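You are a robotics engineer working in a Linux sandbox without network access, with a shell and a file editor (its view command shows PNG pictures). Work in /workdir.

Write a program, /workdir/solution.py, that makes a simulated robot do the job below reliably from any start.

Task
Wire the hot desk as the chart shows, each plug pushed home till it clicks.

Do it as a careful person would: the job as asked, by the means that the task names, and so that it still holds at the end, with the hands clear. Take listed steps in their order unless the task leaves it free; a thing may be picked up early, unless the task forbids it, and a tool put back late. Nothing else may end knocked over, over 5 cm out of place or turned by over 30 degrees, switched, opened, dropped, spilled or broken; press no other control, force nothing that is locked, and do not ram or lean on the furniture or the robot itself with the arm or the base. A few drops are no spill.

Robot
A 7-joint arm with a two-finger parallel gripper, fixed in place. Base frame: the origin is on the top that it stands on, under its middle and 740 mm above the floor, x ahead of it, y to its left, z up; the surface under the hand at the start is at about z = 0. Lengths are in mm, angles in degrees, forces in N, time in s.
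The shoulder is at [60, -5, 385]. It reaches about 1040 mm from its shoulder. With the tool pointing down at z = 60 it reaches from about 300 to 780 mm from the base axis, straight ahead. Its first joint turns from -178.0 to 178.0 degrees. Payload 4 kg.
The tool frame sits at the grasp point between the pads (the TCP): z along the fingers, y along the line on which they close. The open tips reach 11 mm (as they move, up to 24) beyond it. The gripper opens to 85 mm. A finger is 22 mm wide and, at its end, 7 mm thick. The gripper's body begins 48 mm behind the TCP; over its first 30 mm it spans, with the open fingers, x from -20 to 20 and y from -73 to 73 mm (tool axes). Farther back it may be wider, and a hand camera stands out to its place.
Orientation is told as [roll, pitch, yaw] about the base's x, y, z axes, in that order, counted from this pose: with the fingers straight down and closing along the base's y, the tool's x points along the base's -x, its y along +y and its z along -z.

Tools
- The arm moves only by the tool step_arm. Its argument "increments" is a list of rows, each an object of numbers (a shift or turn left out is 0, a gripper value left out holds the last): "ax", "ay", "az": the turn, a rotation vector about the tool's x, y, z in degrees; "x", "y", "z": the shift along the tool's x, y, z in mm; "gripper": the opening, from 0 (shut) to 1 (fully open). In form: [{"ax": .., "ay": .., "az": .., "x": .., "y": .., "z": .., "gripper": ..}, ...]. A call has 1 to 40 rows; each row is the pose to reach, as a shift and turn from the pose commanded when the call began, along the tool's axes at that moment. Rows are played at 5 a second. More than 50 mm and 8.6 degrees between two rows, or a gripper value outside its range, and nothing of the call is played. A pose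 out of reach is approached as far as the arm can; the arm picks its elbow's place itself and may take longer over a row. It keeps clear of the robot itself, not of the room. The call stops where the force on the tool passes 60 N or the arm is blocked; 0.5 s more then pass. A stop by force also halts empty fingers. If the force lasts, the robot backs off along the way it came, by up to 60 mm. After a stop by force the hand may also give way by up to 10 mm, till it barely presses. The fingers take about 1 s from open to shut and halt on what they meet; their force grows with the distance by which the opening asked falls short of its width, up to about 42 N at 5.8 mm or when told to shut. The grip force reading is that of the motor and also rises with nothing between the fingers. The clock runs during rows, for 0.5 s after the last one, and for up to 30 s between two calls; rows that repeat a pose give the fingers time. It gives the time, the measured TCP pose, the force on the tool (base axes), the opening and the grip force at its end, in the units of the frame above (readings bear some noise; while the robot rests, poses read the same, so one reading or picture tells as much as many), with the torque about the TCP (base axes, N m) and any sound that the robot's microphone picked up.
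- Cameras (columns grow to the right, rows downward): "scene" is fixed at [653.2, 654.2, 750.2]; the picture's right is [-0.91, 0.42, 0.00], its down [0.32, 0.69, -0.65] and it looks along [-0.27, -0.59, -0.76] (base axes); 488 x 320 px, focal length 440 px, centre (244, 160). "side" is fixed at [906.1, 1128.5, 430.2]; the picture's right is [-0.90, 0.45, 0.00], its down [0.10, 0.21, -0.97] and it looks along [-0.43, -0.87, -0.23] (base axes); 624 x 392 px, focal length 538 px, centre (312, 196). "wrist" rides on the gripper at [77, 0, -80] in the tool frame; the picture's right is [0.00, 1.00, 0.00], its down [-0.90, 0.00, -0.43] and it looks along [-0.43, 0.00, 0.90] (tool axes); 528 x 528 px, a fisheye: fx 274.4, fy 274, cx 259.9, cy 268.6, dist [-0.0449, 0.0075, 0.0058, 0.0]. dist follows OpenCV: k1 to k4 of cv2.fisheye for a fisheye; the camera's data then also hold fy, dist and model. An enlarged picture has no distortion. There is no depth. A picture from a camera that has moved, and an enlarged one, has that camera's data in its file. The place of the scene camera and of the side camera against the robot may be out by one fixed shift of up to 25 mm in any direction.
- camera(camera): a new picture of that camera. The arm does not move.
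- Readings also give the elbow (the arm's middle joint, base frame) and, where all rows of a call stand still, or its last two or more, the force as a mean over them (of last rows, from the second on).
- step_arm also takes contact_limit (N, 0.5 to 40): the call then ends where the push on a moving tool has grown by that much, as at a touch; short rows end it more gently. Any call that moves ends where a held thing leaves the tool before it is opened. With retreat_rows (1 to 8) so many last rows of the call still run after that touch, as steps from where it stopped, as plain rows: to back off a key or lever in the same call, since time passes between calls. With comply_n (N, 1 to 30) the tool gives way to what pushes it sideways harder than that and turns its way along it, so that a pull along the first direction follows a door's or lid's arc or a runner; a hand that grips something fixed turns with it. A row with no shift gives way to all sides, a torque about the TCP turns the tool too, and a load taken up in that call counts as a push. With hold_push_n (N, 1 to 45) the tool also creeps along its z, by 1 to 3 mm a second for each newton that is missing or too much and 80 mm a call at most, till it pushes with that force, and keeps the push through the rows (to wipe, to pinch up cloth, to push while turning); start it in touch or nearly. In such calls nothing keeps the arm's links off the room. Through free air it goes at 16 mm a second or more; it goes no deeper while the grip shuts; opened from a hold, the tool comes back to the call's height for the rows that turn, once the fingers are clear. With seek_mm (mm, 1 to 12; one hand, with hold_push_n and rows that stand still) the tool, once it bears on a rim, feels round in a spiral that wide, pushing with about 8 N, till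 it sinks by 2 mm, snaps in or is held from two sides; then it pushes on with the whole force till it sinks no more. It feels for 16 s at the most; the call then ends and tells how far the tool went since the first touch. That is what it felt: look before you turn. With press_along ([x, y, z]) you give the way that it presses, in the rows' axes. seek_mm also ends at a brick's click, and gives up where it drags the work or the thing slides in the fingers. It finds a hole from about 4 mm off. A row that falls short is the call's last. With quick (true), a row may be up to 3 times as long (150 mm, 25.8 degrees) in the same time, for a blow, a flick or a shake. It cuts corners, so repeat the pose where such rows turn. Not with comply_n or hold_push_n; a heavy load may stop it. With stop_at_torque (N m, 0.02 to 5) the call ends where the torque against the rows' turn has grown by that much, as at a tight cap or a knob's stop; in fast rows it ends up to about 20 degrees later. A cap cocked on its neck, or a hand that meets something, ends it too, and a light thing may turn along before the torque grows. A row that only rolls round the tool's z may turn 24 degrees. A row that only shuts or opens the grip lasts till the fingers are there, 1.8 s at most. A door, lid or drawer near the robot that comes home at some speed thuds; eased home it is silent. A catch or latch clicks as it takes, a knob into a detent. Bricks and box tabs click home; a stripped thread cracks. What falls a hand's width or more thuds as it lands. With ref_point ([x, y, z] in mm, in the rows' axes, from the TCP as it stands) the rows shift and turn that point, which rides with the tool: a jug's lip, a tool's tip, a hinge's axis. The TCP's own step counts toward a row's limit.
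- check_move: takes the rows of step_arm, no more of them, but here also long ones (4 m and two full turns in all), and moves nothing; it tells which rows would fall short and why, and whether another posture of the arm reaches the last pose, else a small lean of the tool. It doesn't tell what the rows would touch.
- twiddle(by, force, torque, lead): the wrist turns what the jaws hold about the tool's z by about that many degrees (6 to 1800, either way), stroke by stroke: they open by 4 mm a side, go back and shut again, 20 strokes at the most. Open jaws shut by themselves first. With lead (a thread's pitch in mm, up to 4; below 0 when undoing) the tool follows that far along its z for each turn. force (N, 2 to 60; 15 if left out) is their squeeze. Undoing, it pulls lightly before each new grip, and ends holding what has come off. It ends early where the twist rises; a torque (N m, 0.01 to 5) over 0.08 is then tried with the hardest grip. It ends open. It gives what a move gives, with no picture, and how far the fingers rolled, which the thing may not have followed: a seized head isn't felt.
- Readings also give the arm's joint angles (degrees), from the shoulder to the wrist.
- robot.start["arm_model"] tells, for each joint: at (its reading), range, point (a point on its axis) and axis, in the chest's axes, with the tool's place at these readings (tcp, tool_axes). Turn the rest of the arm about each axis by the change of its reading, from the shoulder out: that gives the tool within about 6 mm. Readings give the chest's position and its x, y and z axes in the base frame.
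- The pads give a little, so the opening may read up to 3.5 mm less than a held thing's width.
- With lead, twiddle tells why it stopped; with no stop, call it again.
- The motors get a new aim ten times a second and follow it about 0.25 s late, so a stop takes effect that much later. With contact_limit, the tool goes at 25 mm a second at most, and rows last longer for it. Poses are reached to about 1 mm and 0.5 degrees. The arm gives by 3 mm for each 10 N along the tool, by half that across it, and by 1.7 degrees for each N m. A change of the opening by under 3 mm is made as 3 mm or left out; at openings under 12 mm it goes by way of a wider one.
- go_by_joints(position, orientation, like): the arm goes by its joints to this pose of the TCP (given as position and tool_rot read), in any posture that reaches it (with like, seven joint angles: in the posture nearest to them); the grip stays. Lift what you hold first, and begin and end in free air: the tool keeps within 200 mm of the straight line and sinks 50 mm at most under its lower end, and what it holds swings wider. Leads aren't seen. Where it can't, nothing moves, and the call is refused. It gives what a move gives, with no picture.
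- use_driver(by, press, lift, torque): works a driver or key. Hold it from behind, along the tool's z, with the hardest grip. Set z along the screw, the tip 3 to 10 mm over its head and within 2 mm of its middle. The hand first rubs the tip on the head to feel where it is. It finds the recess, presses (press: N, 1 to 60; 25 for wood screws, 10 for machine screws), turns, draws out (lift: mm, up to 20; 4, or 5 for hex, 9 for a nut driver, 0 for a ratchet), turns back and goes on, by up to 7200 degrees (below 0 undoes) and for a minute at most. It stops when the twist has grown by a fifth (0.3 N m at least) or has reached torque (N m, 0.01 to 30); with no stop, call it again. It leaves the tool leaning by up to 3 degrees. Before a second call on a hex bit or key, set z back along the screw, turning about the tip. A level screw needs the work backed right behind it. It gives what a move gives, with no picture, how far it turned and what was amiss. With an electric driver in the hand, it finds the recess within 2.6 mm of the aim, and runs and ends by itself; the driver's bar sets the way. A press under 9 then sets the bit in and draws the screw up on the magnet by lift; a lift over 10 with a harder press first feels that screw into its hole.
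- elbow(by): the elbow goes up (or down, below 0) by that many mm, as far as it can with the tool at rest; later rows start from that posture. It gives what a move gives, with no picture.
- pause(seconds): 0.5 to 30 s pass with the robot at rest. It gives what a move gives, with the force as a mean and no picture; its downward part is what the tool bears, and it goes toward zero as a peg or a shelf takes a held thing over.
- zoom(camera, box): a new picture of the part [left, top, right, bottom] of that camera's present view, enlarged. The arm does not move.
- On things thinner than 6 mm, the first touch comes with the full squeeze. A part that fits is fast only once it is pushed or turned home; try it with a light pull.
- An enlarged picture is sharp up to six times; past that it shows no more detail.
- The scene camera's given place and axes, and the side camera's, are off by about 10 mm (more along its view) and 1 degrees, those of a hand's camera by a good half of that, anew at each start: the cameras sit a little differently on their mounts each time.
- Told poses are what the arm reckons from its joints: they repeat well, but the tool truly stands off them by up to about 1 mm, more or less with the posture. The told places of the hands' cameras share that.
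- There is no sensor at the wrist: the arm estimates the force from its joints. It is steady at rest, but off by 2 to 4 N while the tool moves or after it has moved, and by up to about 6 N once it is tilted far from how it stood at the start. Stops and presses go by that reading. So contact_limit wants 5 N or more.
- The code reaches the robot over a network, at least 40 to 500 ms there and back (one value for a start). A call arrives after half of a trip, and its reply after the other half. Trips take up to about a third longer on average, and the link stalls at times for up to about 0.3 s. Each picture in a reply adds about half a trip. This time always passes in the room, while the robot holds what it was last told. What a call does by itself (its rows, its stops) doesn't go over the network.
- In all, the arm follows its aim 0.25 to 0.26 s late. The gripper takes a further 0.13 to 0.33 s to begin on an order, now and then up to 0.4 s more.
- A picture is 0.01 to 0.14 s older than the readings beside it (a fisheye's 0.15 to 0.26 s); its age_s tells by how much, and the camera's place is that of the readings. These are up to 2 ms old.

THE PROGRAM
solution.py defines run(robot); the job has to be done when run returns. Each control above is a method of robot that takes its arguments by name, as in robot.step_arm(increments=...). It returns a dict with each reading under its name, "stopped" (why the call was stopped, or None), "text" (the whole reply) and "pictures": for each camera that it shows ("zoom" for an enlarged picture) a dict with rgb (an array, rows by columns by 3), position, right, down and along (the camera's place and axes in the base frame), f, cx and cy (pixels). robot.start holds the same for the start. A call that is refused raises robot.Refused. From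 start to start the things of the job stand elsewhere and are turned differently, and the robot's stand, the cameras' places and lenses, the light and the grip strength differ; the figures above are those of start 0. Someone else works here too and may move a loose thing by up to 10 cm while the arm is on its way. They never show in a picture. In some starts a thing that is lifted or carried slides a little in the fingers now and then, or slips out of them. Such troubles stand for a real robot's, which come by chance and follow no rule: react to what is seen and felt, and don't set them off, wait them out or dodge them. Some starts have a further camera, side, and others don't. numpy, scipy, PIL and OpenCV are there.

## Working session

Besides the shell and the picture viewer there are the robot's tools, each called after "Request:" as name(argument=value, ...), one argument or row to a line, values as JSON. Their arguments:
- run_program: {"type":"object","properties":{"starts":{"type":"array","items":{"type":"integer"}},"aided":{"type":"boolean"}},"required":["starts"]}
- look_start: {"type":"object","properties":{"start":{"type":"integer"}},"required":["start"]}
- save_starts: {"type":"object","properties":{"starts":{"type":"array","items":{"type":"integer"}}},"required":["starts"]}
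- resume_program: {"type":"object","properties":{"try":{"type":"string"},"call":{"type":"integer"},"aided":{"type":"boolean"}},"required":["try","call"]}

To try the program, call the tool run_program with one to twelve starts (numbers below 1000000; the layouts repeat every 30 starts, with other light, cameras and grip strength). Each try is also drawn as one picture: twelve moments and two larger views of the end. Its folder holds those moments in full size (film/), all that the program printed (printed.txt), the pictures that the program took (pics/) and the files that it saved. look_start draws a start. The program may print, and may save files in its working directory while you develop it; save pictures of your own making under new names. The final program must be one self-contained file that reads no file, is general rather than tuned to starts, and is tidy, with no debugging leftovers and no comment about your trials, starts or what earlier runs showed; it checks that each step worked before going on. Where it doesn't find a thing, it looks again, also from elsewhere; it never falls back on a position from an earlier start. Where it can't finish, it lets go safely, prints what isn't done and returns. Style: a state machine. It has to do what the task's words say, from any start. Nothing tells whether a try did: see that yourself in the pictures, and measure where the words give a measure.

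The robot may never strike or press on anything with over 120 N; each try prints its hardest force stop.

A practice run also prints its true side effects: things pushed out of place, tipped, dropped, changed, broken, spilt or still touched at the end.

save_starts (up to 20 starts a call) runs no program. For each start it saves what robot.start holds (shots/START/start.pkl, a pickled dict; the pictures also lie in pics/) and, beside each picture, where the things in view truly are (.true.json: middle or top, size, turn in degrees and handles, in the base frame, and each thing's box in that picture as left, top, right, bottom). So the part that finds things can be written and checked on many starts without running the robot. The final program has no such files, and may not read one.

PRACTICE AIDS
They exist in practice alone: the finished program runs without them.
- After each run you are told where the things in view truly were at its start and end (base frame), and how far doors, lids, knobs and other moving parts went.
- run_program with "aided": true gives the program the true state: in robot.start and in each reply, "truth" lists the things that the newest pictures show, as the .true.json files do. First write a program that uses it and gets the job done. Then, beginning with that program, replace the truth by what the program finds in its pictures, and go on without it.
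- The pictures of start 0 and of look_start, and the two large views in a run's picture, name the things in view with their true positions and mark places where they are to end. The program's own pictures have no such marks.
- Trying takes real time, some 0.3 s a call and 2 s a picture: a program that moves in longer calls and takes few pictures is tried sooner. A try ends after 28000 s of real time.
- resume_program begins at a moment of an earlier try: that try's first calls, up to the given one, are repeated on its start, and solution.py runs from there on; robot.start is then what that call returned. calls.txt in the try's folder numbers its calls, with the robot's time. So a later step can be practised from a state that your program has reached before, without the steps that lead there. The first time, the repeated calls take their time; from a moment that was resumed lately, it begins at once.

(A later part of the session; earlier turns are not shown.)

```bash
cd /workdir && cat src/f_job.py
```

```text
# ------------------------------------------------------------------ the state machine

# The part of the desk where leads are looked for, in the row's frame.
DESK_ALONG, DESK_ACROSS = np.arange(-150.0, 780), np.arange(-470.0, -26)


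class Plug:
    """A plug that is not home yet: lying, or standing loose in a socket."""

    def __init__(self, colour, T, socket=None, clutter=0.0):
        self.colour, self.kind, self.pose = colour, kind_of(colour), T
        self.socket, self.clutter = socket, clutter
        self.space = ((20.0, 20.0), (20.0, 20.0))


class Job:
    """Each state is a method that does one step, checks it and returns the next state."""

    MOST_SETBACKS = 10

    def __init__(self, robot):
        self.arm = Arm(robot)
        self.room = self.arm.room
        self.row = self.front = self.sockets = None
        self.home = {}           # the poses of the plugs that have clicked in, by socket
        self.loose = []          # the plugs last seen lying on the desk
        self.standing = {}       # the plugs that stand in sockets without being home, by socket
        self.verified = 0        # how many sounds had been heard when the plugs were last checked
        self.good_places = {}    # whether a plug laid at a place could be taken to its socket
        self.failures = []       # the places where taking a plug did not work
        self.plug = None         # the plug being worked on
        self.plan = None
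        self.maps = None         # the last survey's likeness maps
        self.hold = None         # the plug's pose in the tool's frame while it is held

    def run(self):
        state, setbacks = self.find_devices, 0
        while state and setbacks < self.MOST_SETBACKS:
            snapshot(self, state)  # DEV
            try:
                state = state()
            except (Setback, self.arm.robot.Refused) as trouble:
                print(f"{state.__name__}: {trouble}")
                state, setbacks = self.recover, setbacks + 1
        if state:
            self.give_up()
        missing = [f"{colour} lead at {socket}" for colour, ends in CHART.items()
                   for socket in ends if socket not in self.home]
        print("Not done: " + ", ".join(missing) if missing else "All plugs are home.")

    # ---- the sockets

    def find_devices(self):
        """Look down on the desk from several places until the row of sockets shows."""
        arm, views = self.arm, []
        arm.move(shifted(arm.pose, max(0, 400 - arm.pose[2, 3]) * UP), mm=40, opening=30)
        for direction, top in ((22, 22), (40, 130), (0, 270), (-25, 0), (65, 65)):
            target = 540 * level(direction)
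            try:
                arm.aim(target, [UP, UP - 0.2 * level(direction)], 520, 20, top + np.arange(-30, 31, 15))
            except Setback:
                continue
            views += [arm.zoom(target + side * arm.pose[:3, 1], 270) for side in (-170, 170)]
            score, self.row = find_row(views)
            log('row', score, self.row[:3, 3], bearing(self.row[:3, 0]), arm.joints)  # DEV
            if score > 0.6:
                self.room.furnish(self.row)
                self.front = -self.row[:3, 1]
                return self.measure_sockets
        self.row = None
        raise Setback("the sockets are not in sight")

    def measure_sockets(self):
        """Sight the sockets from many sides, which also calibrates the camera's mount."""
        arm, sightings, misses = self.arm, [], [np.inf]
        looks = [(150, (0, -0.25, 1), 90), (380, (0, -0.6, 1), 90), (380, (-0.3, -0.1, 1), 0),
                 (150, (0.2, -0.2, 1), 180), (280, (0, -0.3, 1), 270), (80, (0, -0.6, 1), 45),
                 (420, (0.2, -0.3, 1), 180), (300, (0, -0.9, 1), 270)]
        for look, (along, outward, top) in enumerate(looks):
            row = self.row
            headings = bearing(row[:3, 0]) + top + np.arange(-30, 31, 15)
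            try:
                arm.aim(place_in(row, (along, 0, 35)), [row[:3, :3] @ outward], 320, 14, headings)
            except Setback:
                continue
            count = len(sightings)  # DEV
            for middle, radius in ((82, 110), (325, 105), (490, 60)):
                if abs(middle - along) < 220:
                    view = arm.zoom(place_in(row, (middle, 0, 35)), radius)
                    sightings += sight_sockets(view, row, look, 21)
            if len(sightings) > 3:
                arm.drift, arm.mount_error, self.row, misses = adjust(sightings, row)
            log('cal', along, len(sightings) - count, self.row[:3, 3], bearing(self.row[:3, 0]))  # DEV
        log('drift', arm.drift, 'miss', round(np.median(misses), 2), round(max(misses), 2), 'row', self.row[:3, 3], round(bearing(self.row[:3, 0]), 2))  # DEV
        if len({sighting[1] for sighting in sightings}) < 3 or np.median(misses) > 0.6:
            raise Setback("the sockets do not show well enough")
        self.sockets = {name: place_in(self.row, (port.along, 0, port.height))
                        for name, port in PORTS.items()}
        self.front = -self.row[:3, 1]
        self.room.furnish(self.row)
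        return self.survey

    def seat(self, socket, depth, roll=0):
        """The pose of a plug whose tip is so deep in a socket."""
        kind = KINDS[PORTS[socket].kind]
        height = kind.body[0] / 2 + kind.nose[0] - depth
        return rolled(frame(self.sockets[socket] + height * UP, -UP, self.front), roll)

    def socket_goal(self, socket, final=True):
        rolls = range(0, 360, 30) if PORTS[socket].kind == "barrel" else (0, 180)
        return Goal([self.seat(socket, -HOVER, roll) for roll in rolls], socket, final)

    def open_sockets(self, colour):
        return [socket for socket in CHART[colour] if socket not in self.home]

    def anchor(self, colour):
        """Where the lead is held fast, if one of its plugs is home."""
        filled = [socket for socket in CHART[colour] if socket in self.home]
        return self.sockets[filled[0]] + 40 * UP if filled else None

    # ---- choosing a plug

    def plan_view(self, view, plane, xs, ys):
        """Likeness maps of a lattice of points, without what hand and devices hide."""
        points = lattice(plane, xs, ys)
        valid = clear_of_hand(view, points) & ~self.room.hidden(view.eye, plane, xs, ys)
        if valid.mean() < 0.02:
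            return dict.fromkeys(CHART, np.zeros(valid.shape, np.float32))
        return likeness_maps(view.colours(points), 1 / (xs[1] - xs[0]), valid)

    def missing(self, colour):
        """How many of a lead's plugs are in no socket."""
        standing = sum(plug.colour == colour for plug in self.standing.values())
        return len(self.open_sockets(colour)) - standing

    def tries_at(self, T):
        return sum(np.linalg.norm(T[:3, 3] - place) < 20 for place in self.failures)

    def survey(self):
        """Find the plugs that lie on the desk."""
        arm, row = self.arm, self.row
        if len(self.home) == 2 * len(CHART) or arm.heard("pop", self.verified):
            return self.verify
        plane, xs, ys = row @ pose((0, 0, 9)), DESK_ALONG, DESK_ACROSS
        self.maps = dict.fromkeys(CHART, 0)
        lengthwise = bearing(self.front) + np.array([0, 20, -20, 180, 160, 200])
        looks = [(290, (70, 290, 510), 200), (520, (520,), 260), (80, (80,), 260), (300, (300,), 260)]
        spots = []
        for above, targets, radius in looks:
            outwards = [UP, UP - 0.2 * row[:3, 0], UP + 0.2 * row[:3, 0], UP - 0.4 * row[:3, 0]]
            try:
                arm.aim(place_in(row, (above, -180, 0)), outwards, 480, 22,
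                        lengthwise if len(targets) > 1 else None)
            except Setback:
                continue
            for along in targets:
                view = arm.zoom(place_in(row, (along, -180, 0)), radius)
                maps = self.plan_view(view, plane, xs, ys)
                for colour in CHART:
                    self.maps[colour] = np.maximum(self.maps[colour], maps[colour])
                    for score, x, y, heading in spot_plugs(maps[colour], kind_of(colour)):
                        T = plane @ pose((xs[x], ys[y], 0), turn([0, 0, heading]))
                        clutter = clutter_round(maps, colour, x, y, heading)
                        spots.append((score - 0.12 * self.tries_at(T), Plug(colour, T, clutter=clutter)))
            self.loose, sure = [], 0
            for score, plug in sorted(spots, key=lambda spot: -spot[0]):
                same = [other.pose for other in self.loose if other.colour == plug.colour]
                if (len(same) < self.missing(plug.colour)
                        and all(gap(T, plug.pose)[0] > 20 for T in same)):
                    self.loose.append(plug)
                    sure += score > 0.78
                    log('  spot', plug.colour, round(float(score), 2), place_in(inverse(row), plug.pose[:3, 3])[:2].round(), round(wrap(bearing(plug.pose[:3, 0]) - bearing(row[:3, 0]))), round(float(plug.clutter), 2))  # DEV
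            if sure == sum(map(self.missing, CHART)):
                break
        if not self.loose and not self.standing:
            raise Setback("no loose plug is in sight")
        return self.choose

    def within_reach(self, socket):
        """Whether a plug taken from the desk can go into this socket without a change of grip."""
        return postures(self.seat(socket, 0) @ grip_pose(55, 5), self.room)[1].min() < 0.9

    def awkward_sockets(self, colour):
        """The lead's open sockets that need a change of grip; they are filled first."""
        return sorted((s for s in self.open_sockets(colour) if not self.within_reach(s)),
                      key=lambda s: PORTS[s].along)

    def parking_sockets(self, colour):
        """The free sockets in which a plug of this lead could stand while the grip is changed."""
        kind = PORTS[CHART[colour][0]].kind
        return [s for s, port in PORTS.items() if port.kind == kind and self.within_reach(s)
                and s not in self.home and s not in self.standing]

    def reserved(self, socket, colour):
        """Whether another lead still needs this socket for a change of grip."""
        return any(self.awkward_sockets(other) and self.parking_sockets(other) == [socket]
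                   for other in CHART if other != colour)

    def goals(self, plug):
        """Where to take a plug, best first: its socket, or one where the grip can be changed."""
        ends, awkward = self.open_sockets(plug.colour), self.awkward_sockets(plug.colour)
        if plug.socket:
            ends = awkward[:1] or sorted(ends, key=lambda socket: socket != plug.socket)
        elif awkward:
            free = sorted(self.parking_sockets(plug.colour),
                          key=lambda s: abs(PORTS[s].along - PORTS[awkward[0]].along))
            return [self.socket_goal(socket, final=False) for socket in free]
        else:
            ends.sort(key=lambda s: -PORTS[s].along * (plug.pose[:3, 0] @ self.row[:3, 0]))
        return [self.socket_goal(s) for s in ends if not self.reserved(s, plug.colour)
                and (s == plug.socket or s not in self.standing)]

    def desk_places(self, plug, ways):
        """Free places on the desk for a plug, heading one of these ways; the nearest first."""
        heading = bearing((inverse(self.row) @ plug.pose)[:3, 0])
        anchor = self.anchor(plug.colour)
        places = []
        for x, y, way in product(range(40, 600, 40), (-110, -150, -190, -240), ways):
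            T = self.row @ pose((x, y, plug.kind.body[2] / 2), turn([0, 0, way]))
            pull = 0 if anchor is None else np.linalg.norm(T[:3, 3] - anchor)
            if pull < CORD_REACH - 30 and gap(T, plug.pose)[0] > 35:
                clutter = clutter_round(self.maps, plug.colour, x - DESK_ALONG[0],
                                        y - DESK_ACROSS[0], way)
                places.append((gap(T, plug.pose)[0] / 100 + abs(wrap(way - heading)) / 60
                               + 20 * clutter, T))
        return [Goal([rolled(T, roll) for roll in (0, 90, 180, 270)], None, False)
                for _, T in sorted(places, key=lambda place: place[0])]

    def desk_goals(self, plug):
        """A few places on the desk from which the plug could be taken to its socket."""
        headings = []
        for goal in self.desk_places(plug, (0, -30, -60, 180, 210, 240)):
            laid = Plug(plug.colour, goal.poses[0])
            heading = round(bearing(laid.pose[:3, 0]))
            key = (plug.colour, *self.open_sockets(plug.colour), *self.parking_sockets(plug.colour),
                   *laid.pose[:2, 3].round(), heading)
            if headings.count(heading) < 2:
                if key not in self.good_places:
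                    self.good_places[key] = bool(self.make_plan(laid, self.goals(laid), False))
                if self.good_places[key]:
                    headings.append(heading)
                    yield goal

    def way_in(self, plug, grasp):
        """Tool poses from above the cords down to just before a grasp, or None."""
        before = self.approach(plug, grasp)
        if self.room.hand_clearance([before, grasp.tool], grasp.opening, False).min() > 1.5:
            for entry in ways_out(before, CORD_HEIGHT):
                poses = chain([entry, before])
                if (self.room.hand_clearance(poses, grasp.opening).min() > 1.5
                        and joint_path(poses + [grasp.tool], self.room)[1] is not None):
                    return poses
        return None

    def ends(self, goal, hold):
        """The poses of a goal that suit a grip, best first."""
        if goal.socket:
            return sorted(goal.poses, key=lambda T: (T @ inverse(hold))[:3, 0] @ -self.front)[:5]
        return [shifted(max(goal.poses, key=lambda T: (T @ inverse(hold))[2, 0]), 3 * UP)]

    def make_plan(self, plug, goals, any_way):
        """Choose a grasp and a goal for a plug: a Plan, or None."""
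        grasps = (standing_grasps(plug.pose, plug.kind) if plug.socket
                  else lying_grasps(plug.pose, plug.kind, plug.space, any_way))
        grasps = list(islice(((grasp, way) for grasp in grasps if (way := self.way_in(plug, grasp))), 14))
        for goal in goals if grasps else ():
            options = []
            for grasp, way_in in grasps:
                hold = held_pose(plug.pose, grasp.tool)
                lead_in = way_in + chain([grasp.tool, self.lifted(plug, grasp.tool)])
                for end in self.ends(goal, hold):
                    way = plan_carry(self.room, self.front, lead_in, hold, end, self.anchor(plug.colour))
                    if way:
                        options.append((way[0], Plan(grasp, way[1][:len(way_in)], goal, end)))
                        break
                if options and (not plug.socket or len(options) > 3):
                    break
            if options:
                return min(options, key=lambda option: option[0])[1]
< truncated lines 280-329 >
...ean * self.row[:3, 0]) @ -UP for lean in (0, 12, 25)]
        leans += [unit(k * unit(here) - UP) for k in (0.5, 0.9)]
        for out, down, heading in product((0, 4, 8), leans, (0, 180, 30, -30, 90, -90)):
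            across = np.cross(down, level(bearing(self.front) + heading))
            tool = frame(here + out * self.front + 11 * UP, np.cross(across, down), down)
            tool = backed(tool, FINGER_TIP, 0)
            poses = chain([shifted(tool, 100 * UP), shifted(tool, 20 * UP)])
            stroke = chain([tool, shifted(tool, pull)])
            if not plug.socket and self.room.hand_clearance(poses + stroke, 0.0).min() > 2:
                path = joint_path(poses + stroke, self.room)[1]
                if path is not None:
                    return path[:len(poses)], tool, pull
        return None

    def drag(self):
        """Press the shut fingers on a plug that they cannot get round, and draw it into the open."""
        arm = self.arm
        self.failures.append(self.plug.pose[:3, 3])
        way, tool, pull = self.drag_way(self.plug)
        arm.fingers(0)
        arm.travel(way[:1])
        arm.follow(way)
        arm.settle(shifted(tool, 20 * UP))
        arm.move(shifted(tool, -4 * UP), contact_limit=5)
        log('  drag touch', tip_height(arm.pose), arm.force)  # DEV
        arm.play(between(arm.pose, shifted(arm.pose, pull), 4, 1), hold_push_n=6,
                 press_along=(-arm.pose[2, :3]).tolist())
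        log('  dragged', tip_height(arm.pose), arm.force, arm.stopped)  # DEV
        arm.move(shifted(arm.pose, 40 * UP), contact_limit=15)
        arm.fingers(30)
        return self.survey

    # ---- taking a plug

    def inspect(self):
        """Measure the plug from near by, and see how much room the fingers have."""
        arm, plug = self.arm, self.plug
        self.failures.append(plug.pose[:3, 3])
        if plug.socket:
            side = self.row[:3, 0]
            arm.aim(plug.pose[:3, 3], [self.front + UP + k * side for k in (0, -0.5, 0.5, -1)], 230, 10,
                    near=self.plan.postures[0])
            self.views = [arm.zoom(plug.pose[:3, 3], 40)]
            plug.pose, share = fit_plug(self.views, plug.colour, plug.pose, (2, 1, 1, 2, 2, 6),
                                        floor=self.sockets[plug.socket][2])
        else:
            ahead, side = plug.pose[:3, 0], plug.pose[:3, 1]
            arm.aim(plug.pose[:3, 3], [UP - k * ahead for k in (0.15, 0.4, -0.2, 0.7)], 250, 10,
                    near=self.plan.postures[0])
            view = arm.zoom(plug.pose[:3, 3], 55)
            plane, span = pose((*plug.pose[:2, 3], 9)), np.arange(-75.0, 76)
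            spots = spot_plugs(self.plan_view(view, plane, span, span)[plug.colour], plug.kind)
            if not spots:
                raise Setback(f"the {plug.colour} plug is no longer there")
            _, x, y, heading = min(spots, key=lambda spot: np.hypot(span[spot[1]], span[spot[2]]))
            plug.pose = plane @ pose((span[x], span[y], -2), turn([0, 0, heading]))
            ahead, side = plug.pose[:3, 0], plug.pose[:3, 1] * np.sign(plug.pose[:3, 1] @ self.front)
            arm.aim(plug.pose[:3, 3], [UP + j * side - k * ahead for k in (0.15, 0.6) for j in (0.55, -0.55)],
                    250, 10, near=self.plan.postures[0])
            self.views = [view, arm.zoom(plug.pose[:3, 3], 40)]
            plug.pose, share = fit_lying(self.views, plug.colour, plug.pose)
            plane = frame((*plug.pose[:2, 3], 5), plug.pose[:3, 0] * (1, 1, 0), UP)
            plug.space = free_widths(self.plan_view(view, plane, SPAN, SPAN), plug.kind)
        log('  inspect', plug.colour, round(share, 2), plug.pose[:3, 3], 'pitch/roll', np.degrees(np.arcsin(plug.pose[2, :2])), np.round(plug.space, 1).tolist())  # DEV
        dump('inspect', self.views, plug.colour, plug.pose)  # DEV
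        if share < 0.5:
            if plug.socket and self.tries_at(plug.pose) % 3 == 0:
                del self.standing[plug.socket]
            raise Setback(f"the {plug.colour} plug does not show clearly")
        self.plan = self.any_plan(plug)
        if self.plan is None:
            raise Setback(f"the {plug.colour} plug cannot be taken as it lies")
        log('  plan', plug.colour, self.plan.goal[1:], 'tool z', self.row[:3, :3].T @ self.plan.grasp.tool[:3, 2], self.plan.postures[-1].round())  # DEV
        return self.take

    def take(self):
        """Bring the fingers round the plug and shut them."""
        arm, plug, grasp = self.arm, self.plug, self.plan.grasp
        before = self.approach(plug, grasp)
        arm.fingers(grasp.opening)
        arm.travel(self.plan.postures[:1])
        arm.follow(self.plan.postures)
        arm.settle(before)
        arm.rest()
        view = arm.zoom(plug.pose[:3, 3], 35)
        if plug.socket:
            found, share = fit_plug(self.views + [view], plug.colour, plug.pose, (2, 2, 2, 3, 5, 5),
                                    floor=self.sockets[plug.socket][2])
        else:
            narrow = upright_face(plug.pose)[1]
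            spread = (3, 0.1, 3, 0.3, 3, 0.1) if narrow else (3, 3, 0.1, 0.3, 0.1, 3)
            found, share = fit_plug([view], plug.colour, plug.pose, spread)
        log('  last look', round(share, 2), (inverse(plug.pose) @ found)[:3, 3], turn_vector((inverse(plug.pose) @ found)[:3, :3]))  # DEV
        dump('last', [view], plug.colour, found)  # DEV
        if share < 0.45:
            raise Setback(f"the {plug.colour} plug has moved")
        tool = shifted(grasp.tool, found[:3, 3] - plug.pose[:3, 3])
        plug.pose = found
        if not arm.move(tool, contact_limit=10):
            raise Setback("the fingers met something beside the plug")
        arm.fingers(0)
        if not -1.5 < arm.opening - grasp.width < 1.5:
            log('  opening', arm.opening, grasp.width)  # DEV
            raise Setback(f"the fingers did not close on the {plug.colour} plug alone")
        self.hold = held_pose(plug.pose, arm.pose)
        if not arm.move(self.lifted(plug, arm.pose), contact_limit=25):
            raise Setback(f"the {plug.colour} plug does not come up")
        self.standing.pop(plug.socket, None)
        self.check_hold()
        return self.carry

    def holding(self):
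        return self.hold is not None and self.arm.opening > self.plan.grasp.width - 4

    def check_hold(self):
        """See that the plug is still in the fingers, and allow for any slide."""
        arm, colour = self.arm, self.plug.colour
        arm.rest()
        if not self.holding():
            raise Setback(f"the {colour} plug has slipped out")
        view = arm.zoom(place_in(arm.pose @ self.hold, (4, 0, 0)), 32)
        slid, share = fit_held(view, colour, self.hold)
        log('  hold', round(arm.opening, 1), round(share, 2), round(slid, 1), true_hold(arm.pose @ self.hold, colour))  # DEV
        dump('hold', [view], colour, view.hand @ self.hold @ pose((slid, 0, 0)), view.hand @ self.hold)  # DEV
        if share < 0.3 or abs(slid) > 7:
            raise Setback(f"the {colour} plug has shifted far in the fingers")
        if abs(slid) > 1.2:
            self.hold = self.hold @ pose((slid, 0, 0))

    def carry(self):
        """Take the plug to above its goal."""
        arm = self.arm
        way = plan_carry(self.room, self.front, [arm.pose], self.hold, self.plan.end,
                         self.anchor(self.plug.colour), arm.joints)
        if way is None:
            raise Setback("no free way for the plug")
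        arm.follow(way[2])
        return self.insert if self.plan.goal.socket else self.lay_down

    def lay_down(self):
        """Lower the held plug until it rests, to take it anew."""
        self.arm.move(shifted(self.plan.end, -2 * UP) @ inverse(self.hold), contact_limit=8)
        return self.release

    # ---- plugging in

    def depth(self):
        """How deep the held plug's tip is in its socket, by the arm's readings."""
        kind = self.plug.kind
        tip = place_in(self.arm.pose @ self.hold, (kind.body[0] / 2 + kind.nose[0], 0, 0))
        return self.sockets[self.plan.goal.socket][2] - tip[2]

    def press(self, T, force, **options):
        down = -self.arm.pose[2, :3]
        self.arm.play([T] * 8, hold_push_n=force, press_along=down.tolist(), **options)

    def insert(self):
        """Lower the plug with a light push, and feel round if its nose lands on the rim."""
        arm, plug, (_, socket, final) = self.arm, self.plug, self.plan.goal
        entered = 0.28 * plug.kind.nose[0]
        for aside in (0, 3, -3):
            start = self.plan.end @ pose((0, 0, aside))
            if not arm.move(shifted(start, 12 * UP) @ inverse(self.hold), contact_limit=15):
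                raise Setback(f"something is in the way above {socket}")
            self.check_hold()
            arm.move(start @ inverse(self.hold), contact_limit=8)
            aimed = arm.pose
            self.press(aimed, 9)
            log('  light', socket, round(self.depth(), 1), (inverse(self.plan.end) @ arm.pose @ self.hold)[1:3, 3])  # DEV
            if self.depth() > entered:
                self.press(shifted(arm.pose, (arm.pose - aimed)[:3, 3] * (1, 1, 0)), 9)
            else:
                self.press(arm.pose, 9, seek_mm=5)
            log('  in', round(self.depth(), 1), (inverse(self.plan.end) @ arm.pose @ self.hold)[1:3, 3], str(arm.stopped)[17:170])  # DEV
            if self.depth() > entered:
                if final:
                    return self.push_home
                self.standing[socket] = Plug(plug.colour, arm.pose @ self.hold, socket)
                return self.release
            arm.move(shifted(arm.pose, 8 * UP), contact_limit=30)
        raise Setback(f"the {plug.colour} plug does not find {socket}")

    def push_home(self):
        """Push the plug straight in until it clicks; if it sticks, rock it to and fro."""
        arm, socket = self.arm, self.plan.goal.socket
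        since = len(arm.sounds)
        pivot = pose(self.sockets[socket], arm.pose[:3, :3])
        from_pivot = inverse(pivot) @ arm.pose
        for force, angle in [(16, 0), (22, 0), (25, 0), (25, 3), (25, -3), (25, 6), (25, -6),
                             (25, 9), (25, -9), (31, 0), (31, 3), (31, -3)]:
            T = pivot @ pose(axes=turn([0, angle, 0])) @ from_pivot
            T[2, 3] = arm.pose[2, 3]
            self.press(T, force)
            log('  push', force, angle, round(self.depth(), 1), arm.sounds[since:], (inverse(self.plan.end) @ arm.pose @ self.hold)[1:3, 3], arm.force)  # DEV
            if arm.heard("snap", since):
                self.press(arm.pose, 20)
                self.home[socket] = self.plan.end
                return self.release
            if not self.holding():
                break
        raise Setback(f"the {self.plug.colour} plug does not click into {socket}")

    def withdraw(self):
        """Draw the open fingers back and up, clear of the cords."""
        arm = self.arm
        for back in (60, 30, 0):
            T = backed(arm.pose, back, 0)
            if self.room.hand_clearance(T, arm.opening) > 3 and arm.move(T, contact_limit=12):
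                break
        for T in ways_out(arm.pose, CORD_HEIGHT):
            if joint_path(chain([arm.pose, T]), self.room)[1] is not None:
                arm.move(T, contact_limit=12)
                break

    def release(self):
        self.arm.fingers(self.plan.grasp.width + 14)
        self.hold = None
        self.withdraw()
        self.loose = []
        return self.choose if self.standing else self.survey

    def seen_in(self, socket, colour):
        """Look at a plug that has clicked in: its pose, or None if the socket shows empty."""
        arm, place, side = self.arm, self.sockets[socket], self.row[:3, 0]
        seated = shifted(self.home[socket], -(HOVER + kind_of(colour).nose[0]) * UP)
        for slant in (None, 0, -0.5, 0.5):
            if slant is not None:
                try:
                    arm.aim(place, [self.front + k * UP + slant * side for k in (0.8, 1.3, 2)], 270, 10)
                except Setback:
                    continue
            ray = unit(place - (arm.pose @ arm.mount)[:3, 3])
            if ray @ (arm.pose @ arm.mount)[:3, 2] < 0.85 or ray[2] < -0.92 or ray @ self.front > -0.3:
                continue
            view = arm.zoom(seated[:3, 3], 38)
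            if find_socket(view, socket, pose(place, self.row[:3, :3]), 4) is not None:
                return None
            T, share = best_fit([fit_plug([view], colour, shifted(seated, up * UP), (2, 1, 0.3, 5, 2, 2),
                                          2.0, place[2]) for up in (0, 3, 6)], 0.1)
            log('  seen', socket, slant, round(share, 2), round(T[2, 3] - seated[2, 3], 1))  # DEV
            dump('seen', [view], colour, T)  # DEV
            if share > 0.55:
                return T
        return seated

    def verify(self):
        """See that the plugs are still home, and take up again any that is not."""
        self.verified = len(self.arm.sounds)
        for socket in sorted(self.home, key=lambda socket: PORTS[socket].along):
            colour = next(colour for colour, ends in CHART.items() if socket in ends)
            T = self.seen_in(socket, colour)
            if T is None:
                del self.home[socket]
            elif T[2, 3] - self.seat(socket, kind_of(colour).nose[0])[2, 3] > 3.5:
                del self.home[socket]
                self.standing[socket] = Plug(colour, T, socket)
        return self.finish if len(self.home) == 2 * len(CHART) else self.survey

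    def finish(self):
        """Leave the hand open, high over the front of the desk."""
        self.arm.aim(place_in(self.row, (280, -180, 0)), [UP, UP + 0.3 * self.front], 450, 20)
        return None

    def put_back(self):
        """Find a place on the desk for the held plug."""
        arm = self.arm
        arm.move(shifted(arm.pose, max(0, 90 - tip_height(arm.pose)) * UP), contact_limit=25)
        held = Plug(self.plug.colour, arm.pose @ self.hold)
        for goal in [*self.desk_goals(held), *self.desk_places(held, range(0, 360, 45))[:80]]:
            end, = self.ends(goal, self.hold)
            if plan_carry(self.room, self.front, [arm.pose], self.hold, end,
                          self.anchor(held.colour), arm.joints):
                self.plan = self.plan._replace(goal=goal, end=end)
                return self.carry
        return self.release

    def recover(self):
        """After a setback: put down what is held, get the hand clear and look again."""
        arm = self.arm
        if self.holding() and self.plan.goal.socket:
            return self.put_back
        self.hold = None
        arm.fingers(30)
        if tip_height(arm.pose) < CORD_HEIGHT - 20:
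            self.withdraw()
        return self.survey if self.sockets else self.find_devices

    def give_up(self):
        pass


def run(robot):
    Job(robot).run()
```

```bash
cd /workdir && sed -n 276,334p src/f_job.py && cat src/e_plan.py src/dev_log.py build.sh res.sh lg.sh
```

```text
                if options and (not plug.socket or len(options) > 3):
                    break
            if options:
                return min(options, key=lambda option: option[0])[1]
        return None

    def any_plan(self, plug):
        """A plan for a plug, by way of a better place on the desk if need be."""
        return (self.make_plan(plug, self.goals(plug), False)
                or self.make_plan(plug, self.desk_goals(plug), True))

    @staticmethod
    def approach(plug, grasp):
        return backed(grasp.tool, 45, 0) if plug.socket else backed(grasp.tool, 20, 25)

    @staticmethod
    def lifted(plug, tool):
        return backed(tool, 0, 45) if plug.socket else backed(tool, 8, 32)

    def difficulty(self, plug):
        ends, awkward = self.open_sockets(plug.colour), self.awkward_sockets(plug.colour)
        here = inverse(self.row) @ plug.pose
        score = 6 * plug.clutter + self.tries_at(plug.pose) + len(ends) - here[1, 3] / 500
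        if plug.socket:
            return score - 4
        if awkward:
            towards = PORTS[awkward[0]].along - np.mean([PORTS[s].along for s in ends])
            score -= 0.4 if here[0, 0] * towards < 0 else 0.8
        return score

    def choose(self):
        """Take the plug that lies freest, finishing first a lead that is half in."""
        options = [(self.difficulty(plug) + 0.9 * detour, detour, plug)
                   for plug in [*self.standing.values(), *self.loose] if self.goals(plug)
                   for detour in (False, True)]
        for _, detour, plug in sorted(options, key=lambda option: option[0]):
            self.plug = plug
            if self.tries_at(plug.pose) % 4 == 3 and self.drag_way(plug):
                return self.drag
            goals = self.desk_goals(plug) if detour else self.goals(plug)
            self.plan = self.make_plan(plug, goals, detour)
            if self.plan:
                return self.inspect
            log('  no plan', detour, plug.colour, place_in(inverse(self.row), plug.pose[:3, 3])[:2].round(), round(wrap(bearing(plug.pose[:3, 0]) - bearing(self.row[:3, 0]))))  # DEV
            if detour and self.drag_way(plug):
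                return self.drag
        raise Setback("no plug can be taken to its socket")

    def drag_way(self, plug):
        """How to drag a lying plug: (postures to above it, tool's pose on it, shift), or None."""
        here = plug.pose[:3, 3] * (1, 1, 0)
        near_devices = place_in(inverse(self.row), here)[1] > -90
        pull = 50 * (self.front if near_devices else unit(place_in(self.row, (300, -150, 0)) - here))
        leans = [turn(lean * self.row[:3, 0]) @ -UP for lean in (0, 12, 25)]
        leans += [unit(k * unit(here) - UP) for k in (0.5, 0.9)]
        for out, down, heading in product((0, 4, 8), leans, (0, 180, 30, -30, 90, -90)):
            across = np.cross(down, level(bearing(self.front) + heading))
            tool = frame(here + out * self.front + 11 * UP, np.cross(across, down), down)
            tool = backed(tool, FINGER_TIP, 0)
# ------------------------------------------------------------------ planning a pick and a carry

CORD_REACH = 330.0    # how far a plug may go from the socket that holds its other end
CARRY_HEIGHT = 125.0
HOVER = 1.5           # the gap between a plug's tip and the socket before the push

# Where a plug is to go: the poses that will do, the socket (None for a place on the desk),
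# and whether the plug is to stay there.
Goal = namedtuple("Goal", "poses socket final")
# A way to take a plug: the tool's pose, the finger gap to come with, the width to expect.
Grasp = namedtuple("Grasp", "tool opening width")
# One pick and carry: the postures lead from above the cords to just before the grasp.
Plan = namedtuple("Plan", "grasp postures goal end")


def rolled(T, angle):
    return T @ pose(axes=turn([angle, 0, 0]))


def grip_pose(angle, below):
    """The tool's pose in a plug's frame.

    The fingers slant forward by the angle from the -z axis, and their lower corner lies so far
    below the plug's axis.  The nose stays free, and the camera looks down on it.
    """
    c, s, _ = level(angle)
    axes = np.column_stack([(c, 0, s), (0, -1, 0), (s, 0, -c)])
    corner = np.array([10 - 2 * FINGER_HALF * c, 0, -below])
    return pose(corner - axes @ (-FINGER_HALF, 0, FINGER_TIP), axes)


def upright_face(T):
    """A plug's pose, rolled so that its uppermost face is z; and whether that is a narrow one."""
    quarter = max(range(4), key=lambda k: rolled(T, 90 * k)[2, 2])
    return rolled(T, 90 * quarter), quarter % 2 == 1


def lying_grasps(T, kind, space, any_way):
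    """Ways to take a lying plug, best first; those for any way only serve to move it.

    The space is the free width on its left and right: up to any cord, and up to any thick thing.
    """
    face, narrow = upright_face(T)
    width, height = kind.body[:0:-1] if narrow else kind.body[1:]
    roll = np.degrees(np.arctan2(face[2, 1], face[2, 2]))
    face = rolled(face, -roll if abs(roll) < 12 else -roll / 2)
    deep = min(space[0]) > 10.5
    left, right = np.clip(np.array(space[0 if deep else 1]) - 8.5, 2.5, 7.0)
    ways = [(angle, 0, 0, 0) for angle in (55, 60, 48, 42)]
    if any_way:
        ways = sorted(product((5, 25, 42, 55), (0, 14, -14, 28, -28), (0, 12, -12, 24, -24), (0, 180)),
                      key=lambda way: way[0] / 60 + abs(way[1]) / 14 + abs(way[2]) / 10)
    for angle, swing, lean, flip in ways:
        opening = width + left + right + 26 * level(abs(swing))[1] + height * level(abs(lean))[1]
        aside = pose((0, (left - right) / 2, 0), turn([0, 0, swing + flip]) @ turn([lean, 0, 0]))
        tool = face @ aside @ grip_pose(angle, height / 2 - 1.5)
        tips = place_in(tool, hand_balls(opening)[:, :3])[:, 2].min()
        least = 1.5 if deep or lean else 4.5
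        yield Grasp(shifted(tool, max(0.0, least - tips) * UP), opening, width)


def standing_grasps(T, kind):
    """Ways to take a plug that stands in a socket."""
    for angle, quarter in product((60, 75, 90, 50), range(4)):
        c, s, _ = level(angle)
        width = kind.body[1 + quarter % 2]
        grip = grip_pose(angle, FINGER_HALF * s + 6 * c)
        yield Grasp(rolled(T, 90 * quarter) @ grip, width + 16, width)


def held_pose(plug, tool):
    """The pose that a plug takes in the tool's frame once the fingers have squared it."""
    T = inverse(tool) @ plug
    axes = T[:3, :3]
    across = max((sign * axes[:, k] for sign in (-1, 1) for k in (1, 2)), key=lambda v: v[1])
    axis = np.cross(across, (0, 1, 0))
    return pose(T[:3, 3] * (1, 0, 1), Rotation.from_rotvec(
        axis / max(np.linalg.norm(axis), 1e-9) * np.arccos(min(across[1], 1))).as_matrix() @ axes)


def carry_ways(start, end, closing, detours):
    """Runs of plug poses from start to end, each with a penalty.

    The plug swings round the vertical on its way to a detour, and tips over before or after.
    The closing axis of the fingers is given in the plug's frame.
    """
    short = wrap(bearing(end[:3, :3] @ closing) - bearing(start[:3, :3] @ closing))
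    for swing, penalty in ((short, 0), (short - np.copysign(360, short), 6)):
        tipping = turn_vector((turn([0, 0, swing]) @ start[:3, :3]).T @ end[:3, :3])
        tips = (0.3, 0.6, 0.0) if abs(swing) < 150 else (0.0, 0.3)
        for out, tip, height in product(detours, tips, (end[2, 3], end[2, 3] + 70)):
            def key(place, z, swung, tipped):
                return np.array([*place[:2], z, swung, tipped])

            a, b = start[:3, 3], end[:3, 3]
            keys = [key(a, a[2], 0, 0), key(a, max(a[2], height - 30), 0, 0.8 * tip),
                    key(b + out, height, 1, tip), key(b, b[2], 1, 1)]
            units = np.array([35, 35, 35, 12 / max(abs(swing), 1), 12 / max(np.linalg.norm(tipping), 1)])
            steps = np.vstack([np.linspace(p, q, 2 + int(np.abs((q - p) / units).max()))[1:]
                               for p, q in zip(keys, keys[1:])])
            yield penalty, [pose(k[:3], turn([0, 0, k[3] * swing]) @ start[:3, :3] @ turn(k[4] * tipping))
                            for k in steps]


def plan_carry(room, front, lead_in, hold, end, anchor, joints=None):
    """The postures for taking a held plug from the last tool pose of lead_in to above its end.

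    Returns (cost, postures of lead_in, postures of the carry), or None.
    """
    to_tool = inverse(hold)
    to_socket = end[2, 3] > 30
    detours = [out * front for out in ((130, 60, 210) if to_socket else (0, 60))]
    start = lead_in[-1] @ hold
    above = pose((*end[:2, 3], CARRY_HEIGHT if to_socket else 60), end[:3, :3])
    descent = [T @ to_tool for T in between(above, end, 30, 10)]
    if (joint_path(descent, room)[1] is None or room.hand_clearance(descent, 30.0, False).min() < 1
            or joint_path(lead_in, room, joints)[1] is None):
        return None
    best = None
    for penalty, plugs in carry_ways(start, above, hold[1, :3], detours):
        if best and best[0] < 0.6 * len(plugs) + penalty:
            break
        if anchor is not None:
            taut = np.linalg.norm([T[:3, 3] - anchor for T in [start] + plugs], axis=1)
            if taut.max() > max(CORD_REACH, taut[0] + 10):
                continue
        tools = [T @ to_tool for T in plugs]
        free = room.hand_clearance(tools, 16.0)
        if np.any(free < np.minimum(6 + 5 * np.arange(len(tools)), 18)):
            continue
        cost, path = joint_path(lead_in + tools + descent, room, joints)
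        if path is not None and (best is None or cost + penalty < best[0]):
            best = (cost + penalty, path[:len(lead_in)], path[len(lead_in):-len(descent)])
    return best



import pickle, time
np.set_printoptions(precision=2, suppress=True, linewidth=200)
_n = [0]
def dump(tag, views, colour, *poses):
    _n[0] += 1
    pickle.dump((tag, [v.__dict__ for v in views], colour, poses), open(f'd{_n[0]:03d}_{tag}.pkl', 'wb'))
_out = open('log.txt', 'w')
_calls = [0]
def log(*a):
    print(f'[{time.process_time():.0f} c{_calls[0]}]', *a, file=_out, flush=True)
_print = print
def print(*a, **k):
    if 'file' in k: return _print(*a, **k)
    _print(*a, **k); _print(f'!! c{_calls[0]}', *a, file=_out, flush=True)
_truth = [[]]
class Spy:
    def __init__(s, robot): s._r = robot; s.start = robot.start; s.Refused = robot.Refused
    def __getattr__(s, name):
        def call(**k):
            _calls[0] += 1
            r = getattr(s._r, name)(**k)
            if name == 'zoom': _truth[0] = r.get('truth') or []
            if r.get('heard') and 'snap' not in str(r['heard']): log('   heard', r['heard'], name)
            if r.get('stopped') and name != 'step_arm': log('   stopped', name, r['stopped'])
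            return r
        return call
def true_hold(T, colour):
    k = kind_of(colour); c = place_in(T, ((k.nose[0] - 10) / 2, 0, 0))
    ts = [t for t in _truth[0] if t['name'] == colour + ' plug']
    if not ts: return ''
    t = min(ts, key=lambda t: np.linalg.norm(c - t['centre']))
    return f"TRUE {((np.array(t['centre']) - c) @ T[:3, :3]).round(1)} tilt {t['tilt']} exp {np.degrees(np.arccos(-T[2, 0])):.0f}"
def snapshot(job, state):
    log('>', state.__name__)
    if state.__name__ in ('survey', 'verify') and job.sockets:
        keep = {k: v for k, v in job.__dict__.items() if k not in ('arm', 'room', 'maps', 'views', 'loose', 'plug', 'plan', 'standing')}
        if job.standing: return
        arm = {k: v for k, v in job.arm.__dict__.items() if k not in ('robot', 'room', 'wide')}
        pickle.dump((state.__name__, keep, arm, job.arm.wide.__dict__), open(f's{_calls[0]}.pkl', 'wb'))
RESUME = None
def run(robot):
    if not RESUME:
        return Job(Spy(robot)).run()
    name, keep, a, wide = pickle.load(open(RESUME, 'rb'))
    _calls[0] = int(RESUME.split('/s')[-1][:-4])
    spy = Spy(robot)
    w = View.__new__(View); w.__dict__.update(wide)
    class Stub: start = {'pictures': {'wrist': dict(rgb=w.rgb, right=[1, 0, 0], down=[0, 1, 0], along=[0, 0, 1], position=[0, 0, 0], f=1, cx=0, cy=0)}, 'position': [0, 0, 0], 'tool_rot': [0, 0, 0], 'joint angles': [0] * 7, 'gripper_width': 0, 'force': [0, 0, 0], 'stopped': None}
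    job = Job(Stub); job.__dict__.update(keep); job.arm.__dict__.update(a); job.arm.wide = w; job.arm.robot = spy
    job.room.furnish(job.row)
    job.find_devices = getattr(job, name)
    job.run()
#!/bin/bash
cd /workdir
if [ "$1" = final ]; then cat src/[a-z]_*.py | grep -v '# DEV$' > solution.py; else cat src/[a-z]_*.py src/dev_log.py $1 > solution.py; fi
python3 -m py_compile solution.py && wc -l solution.py
#!/bin/bash
# res.sh RUN CALL
cd /workdir; echo "RESUME = '/workdir/runs/$1/s$2.pkl'" > /tmp/res.py; ./build.sh /tmp/res.py
#!/bin/bash
grep -v -E 'spot|\] >|\] cal|\] row|last look' /workdir/runs/$1/log.txt | sed -E 's/^\[[0-9]+ (c[0-9]+)\] +/\1 /; s/:? it sank and bears again.*/ ok/; s/  +/ /g; s/\[ /[/g; s/\[\[20.0, 20.0\], \[20.0, 20.0\]\]//; s/pitch.roll//; s/([0-9]\.[0-9])[0-9]+/\1/g; s/\. / /g; s/ None$//; s/ tool z//' | cut -c1-${2:-130}
```

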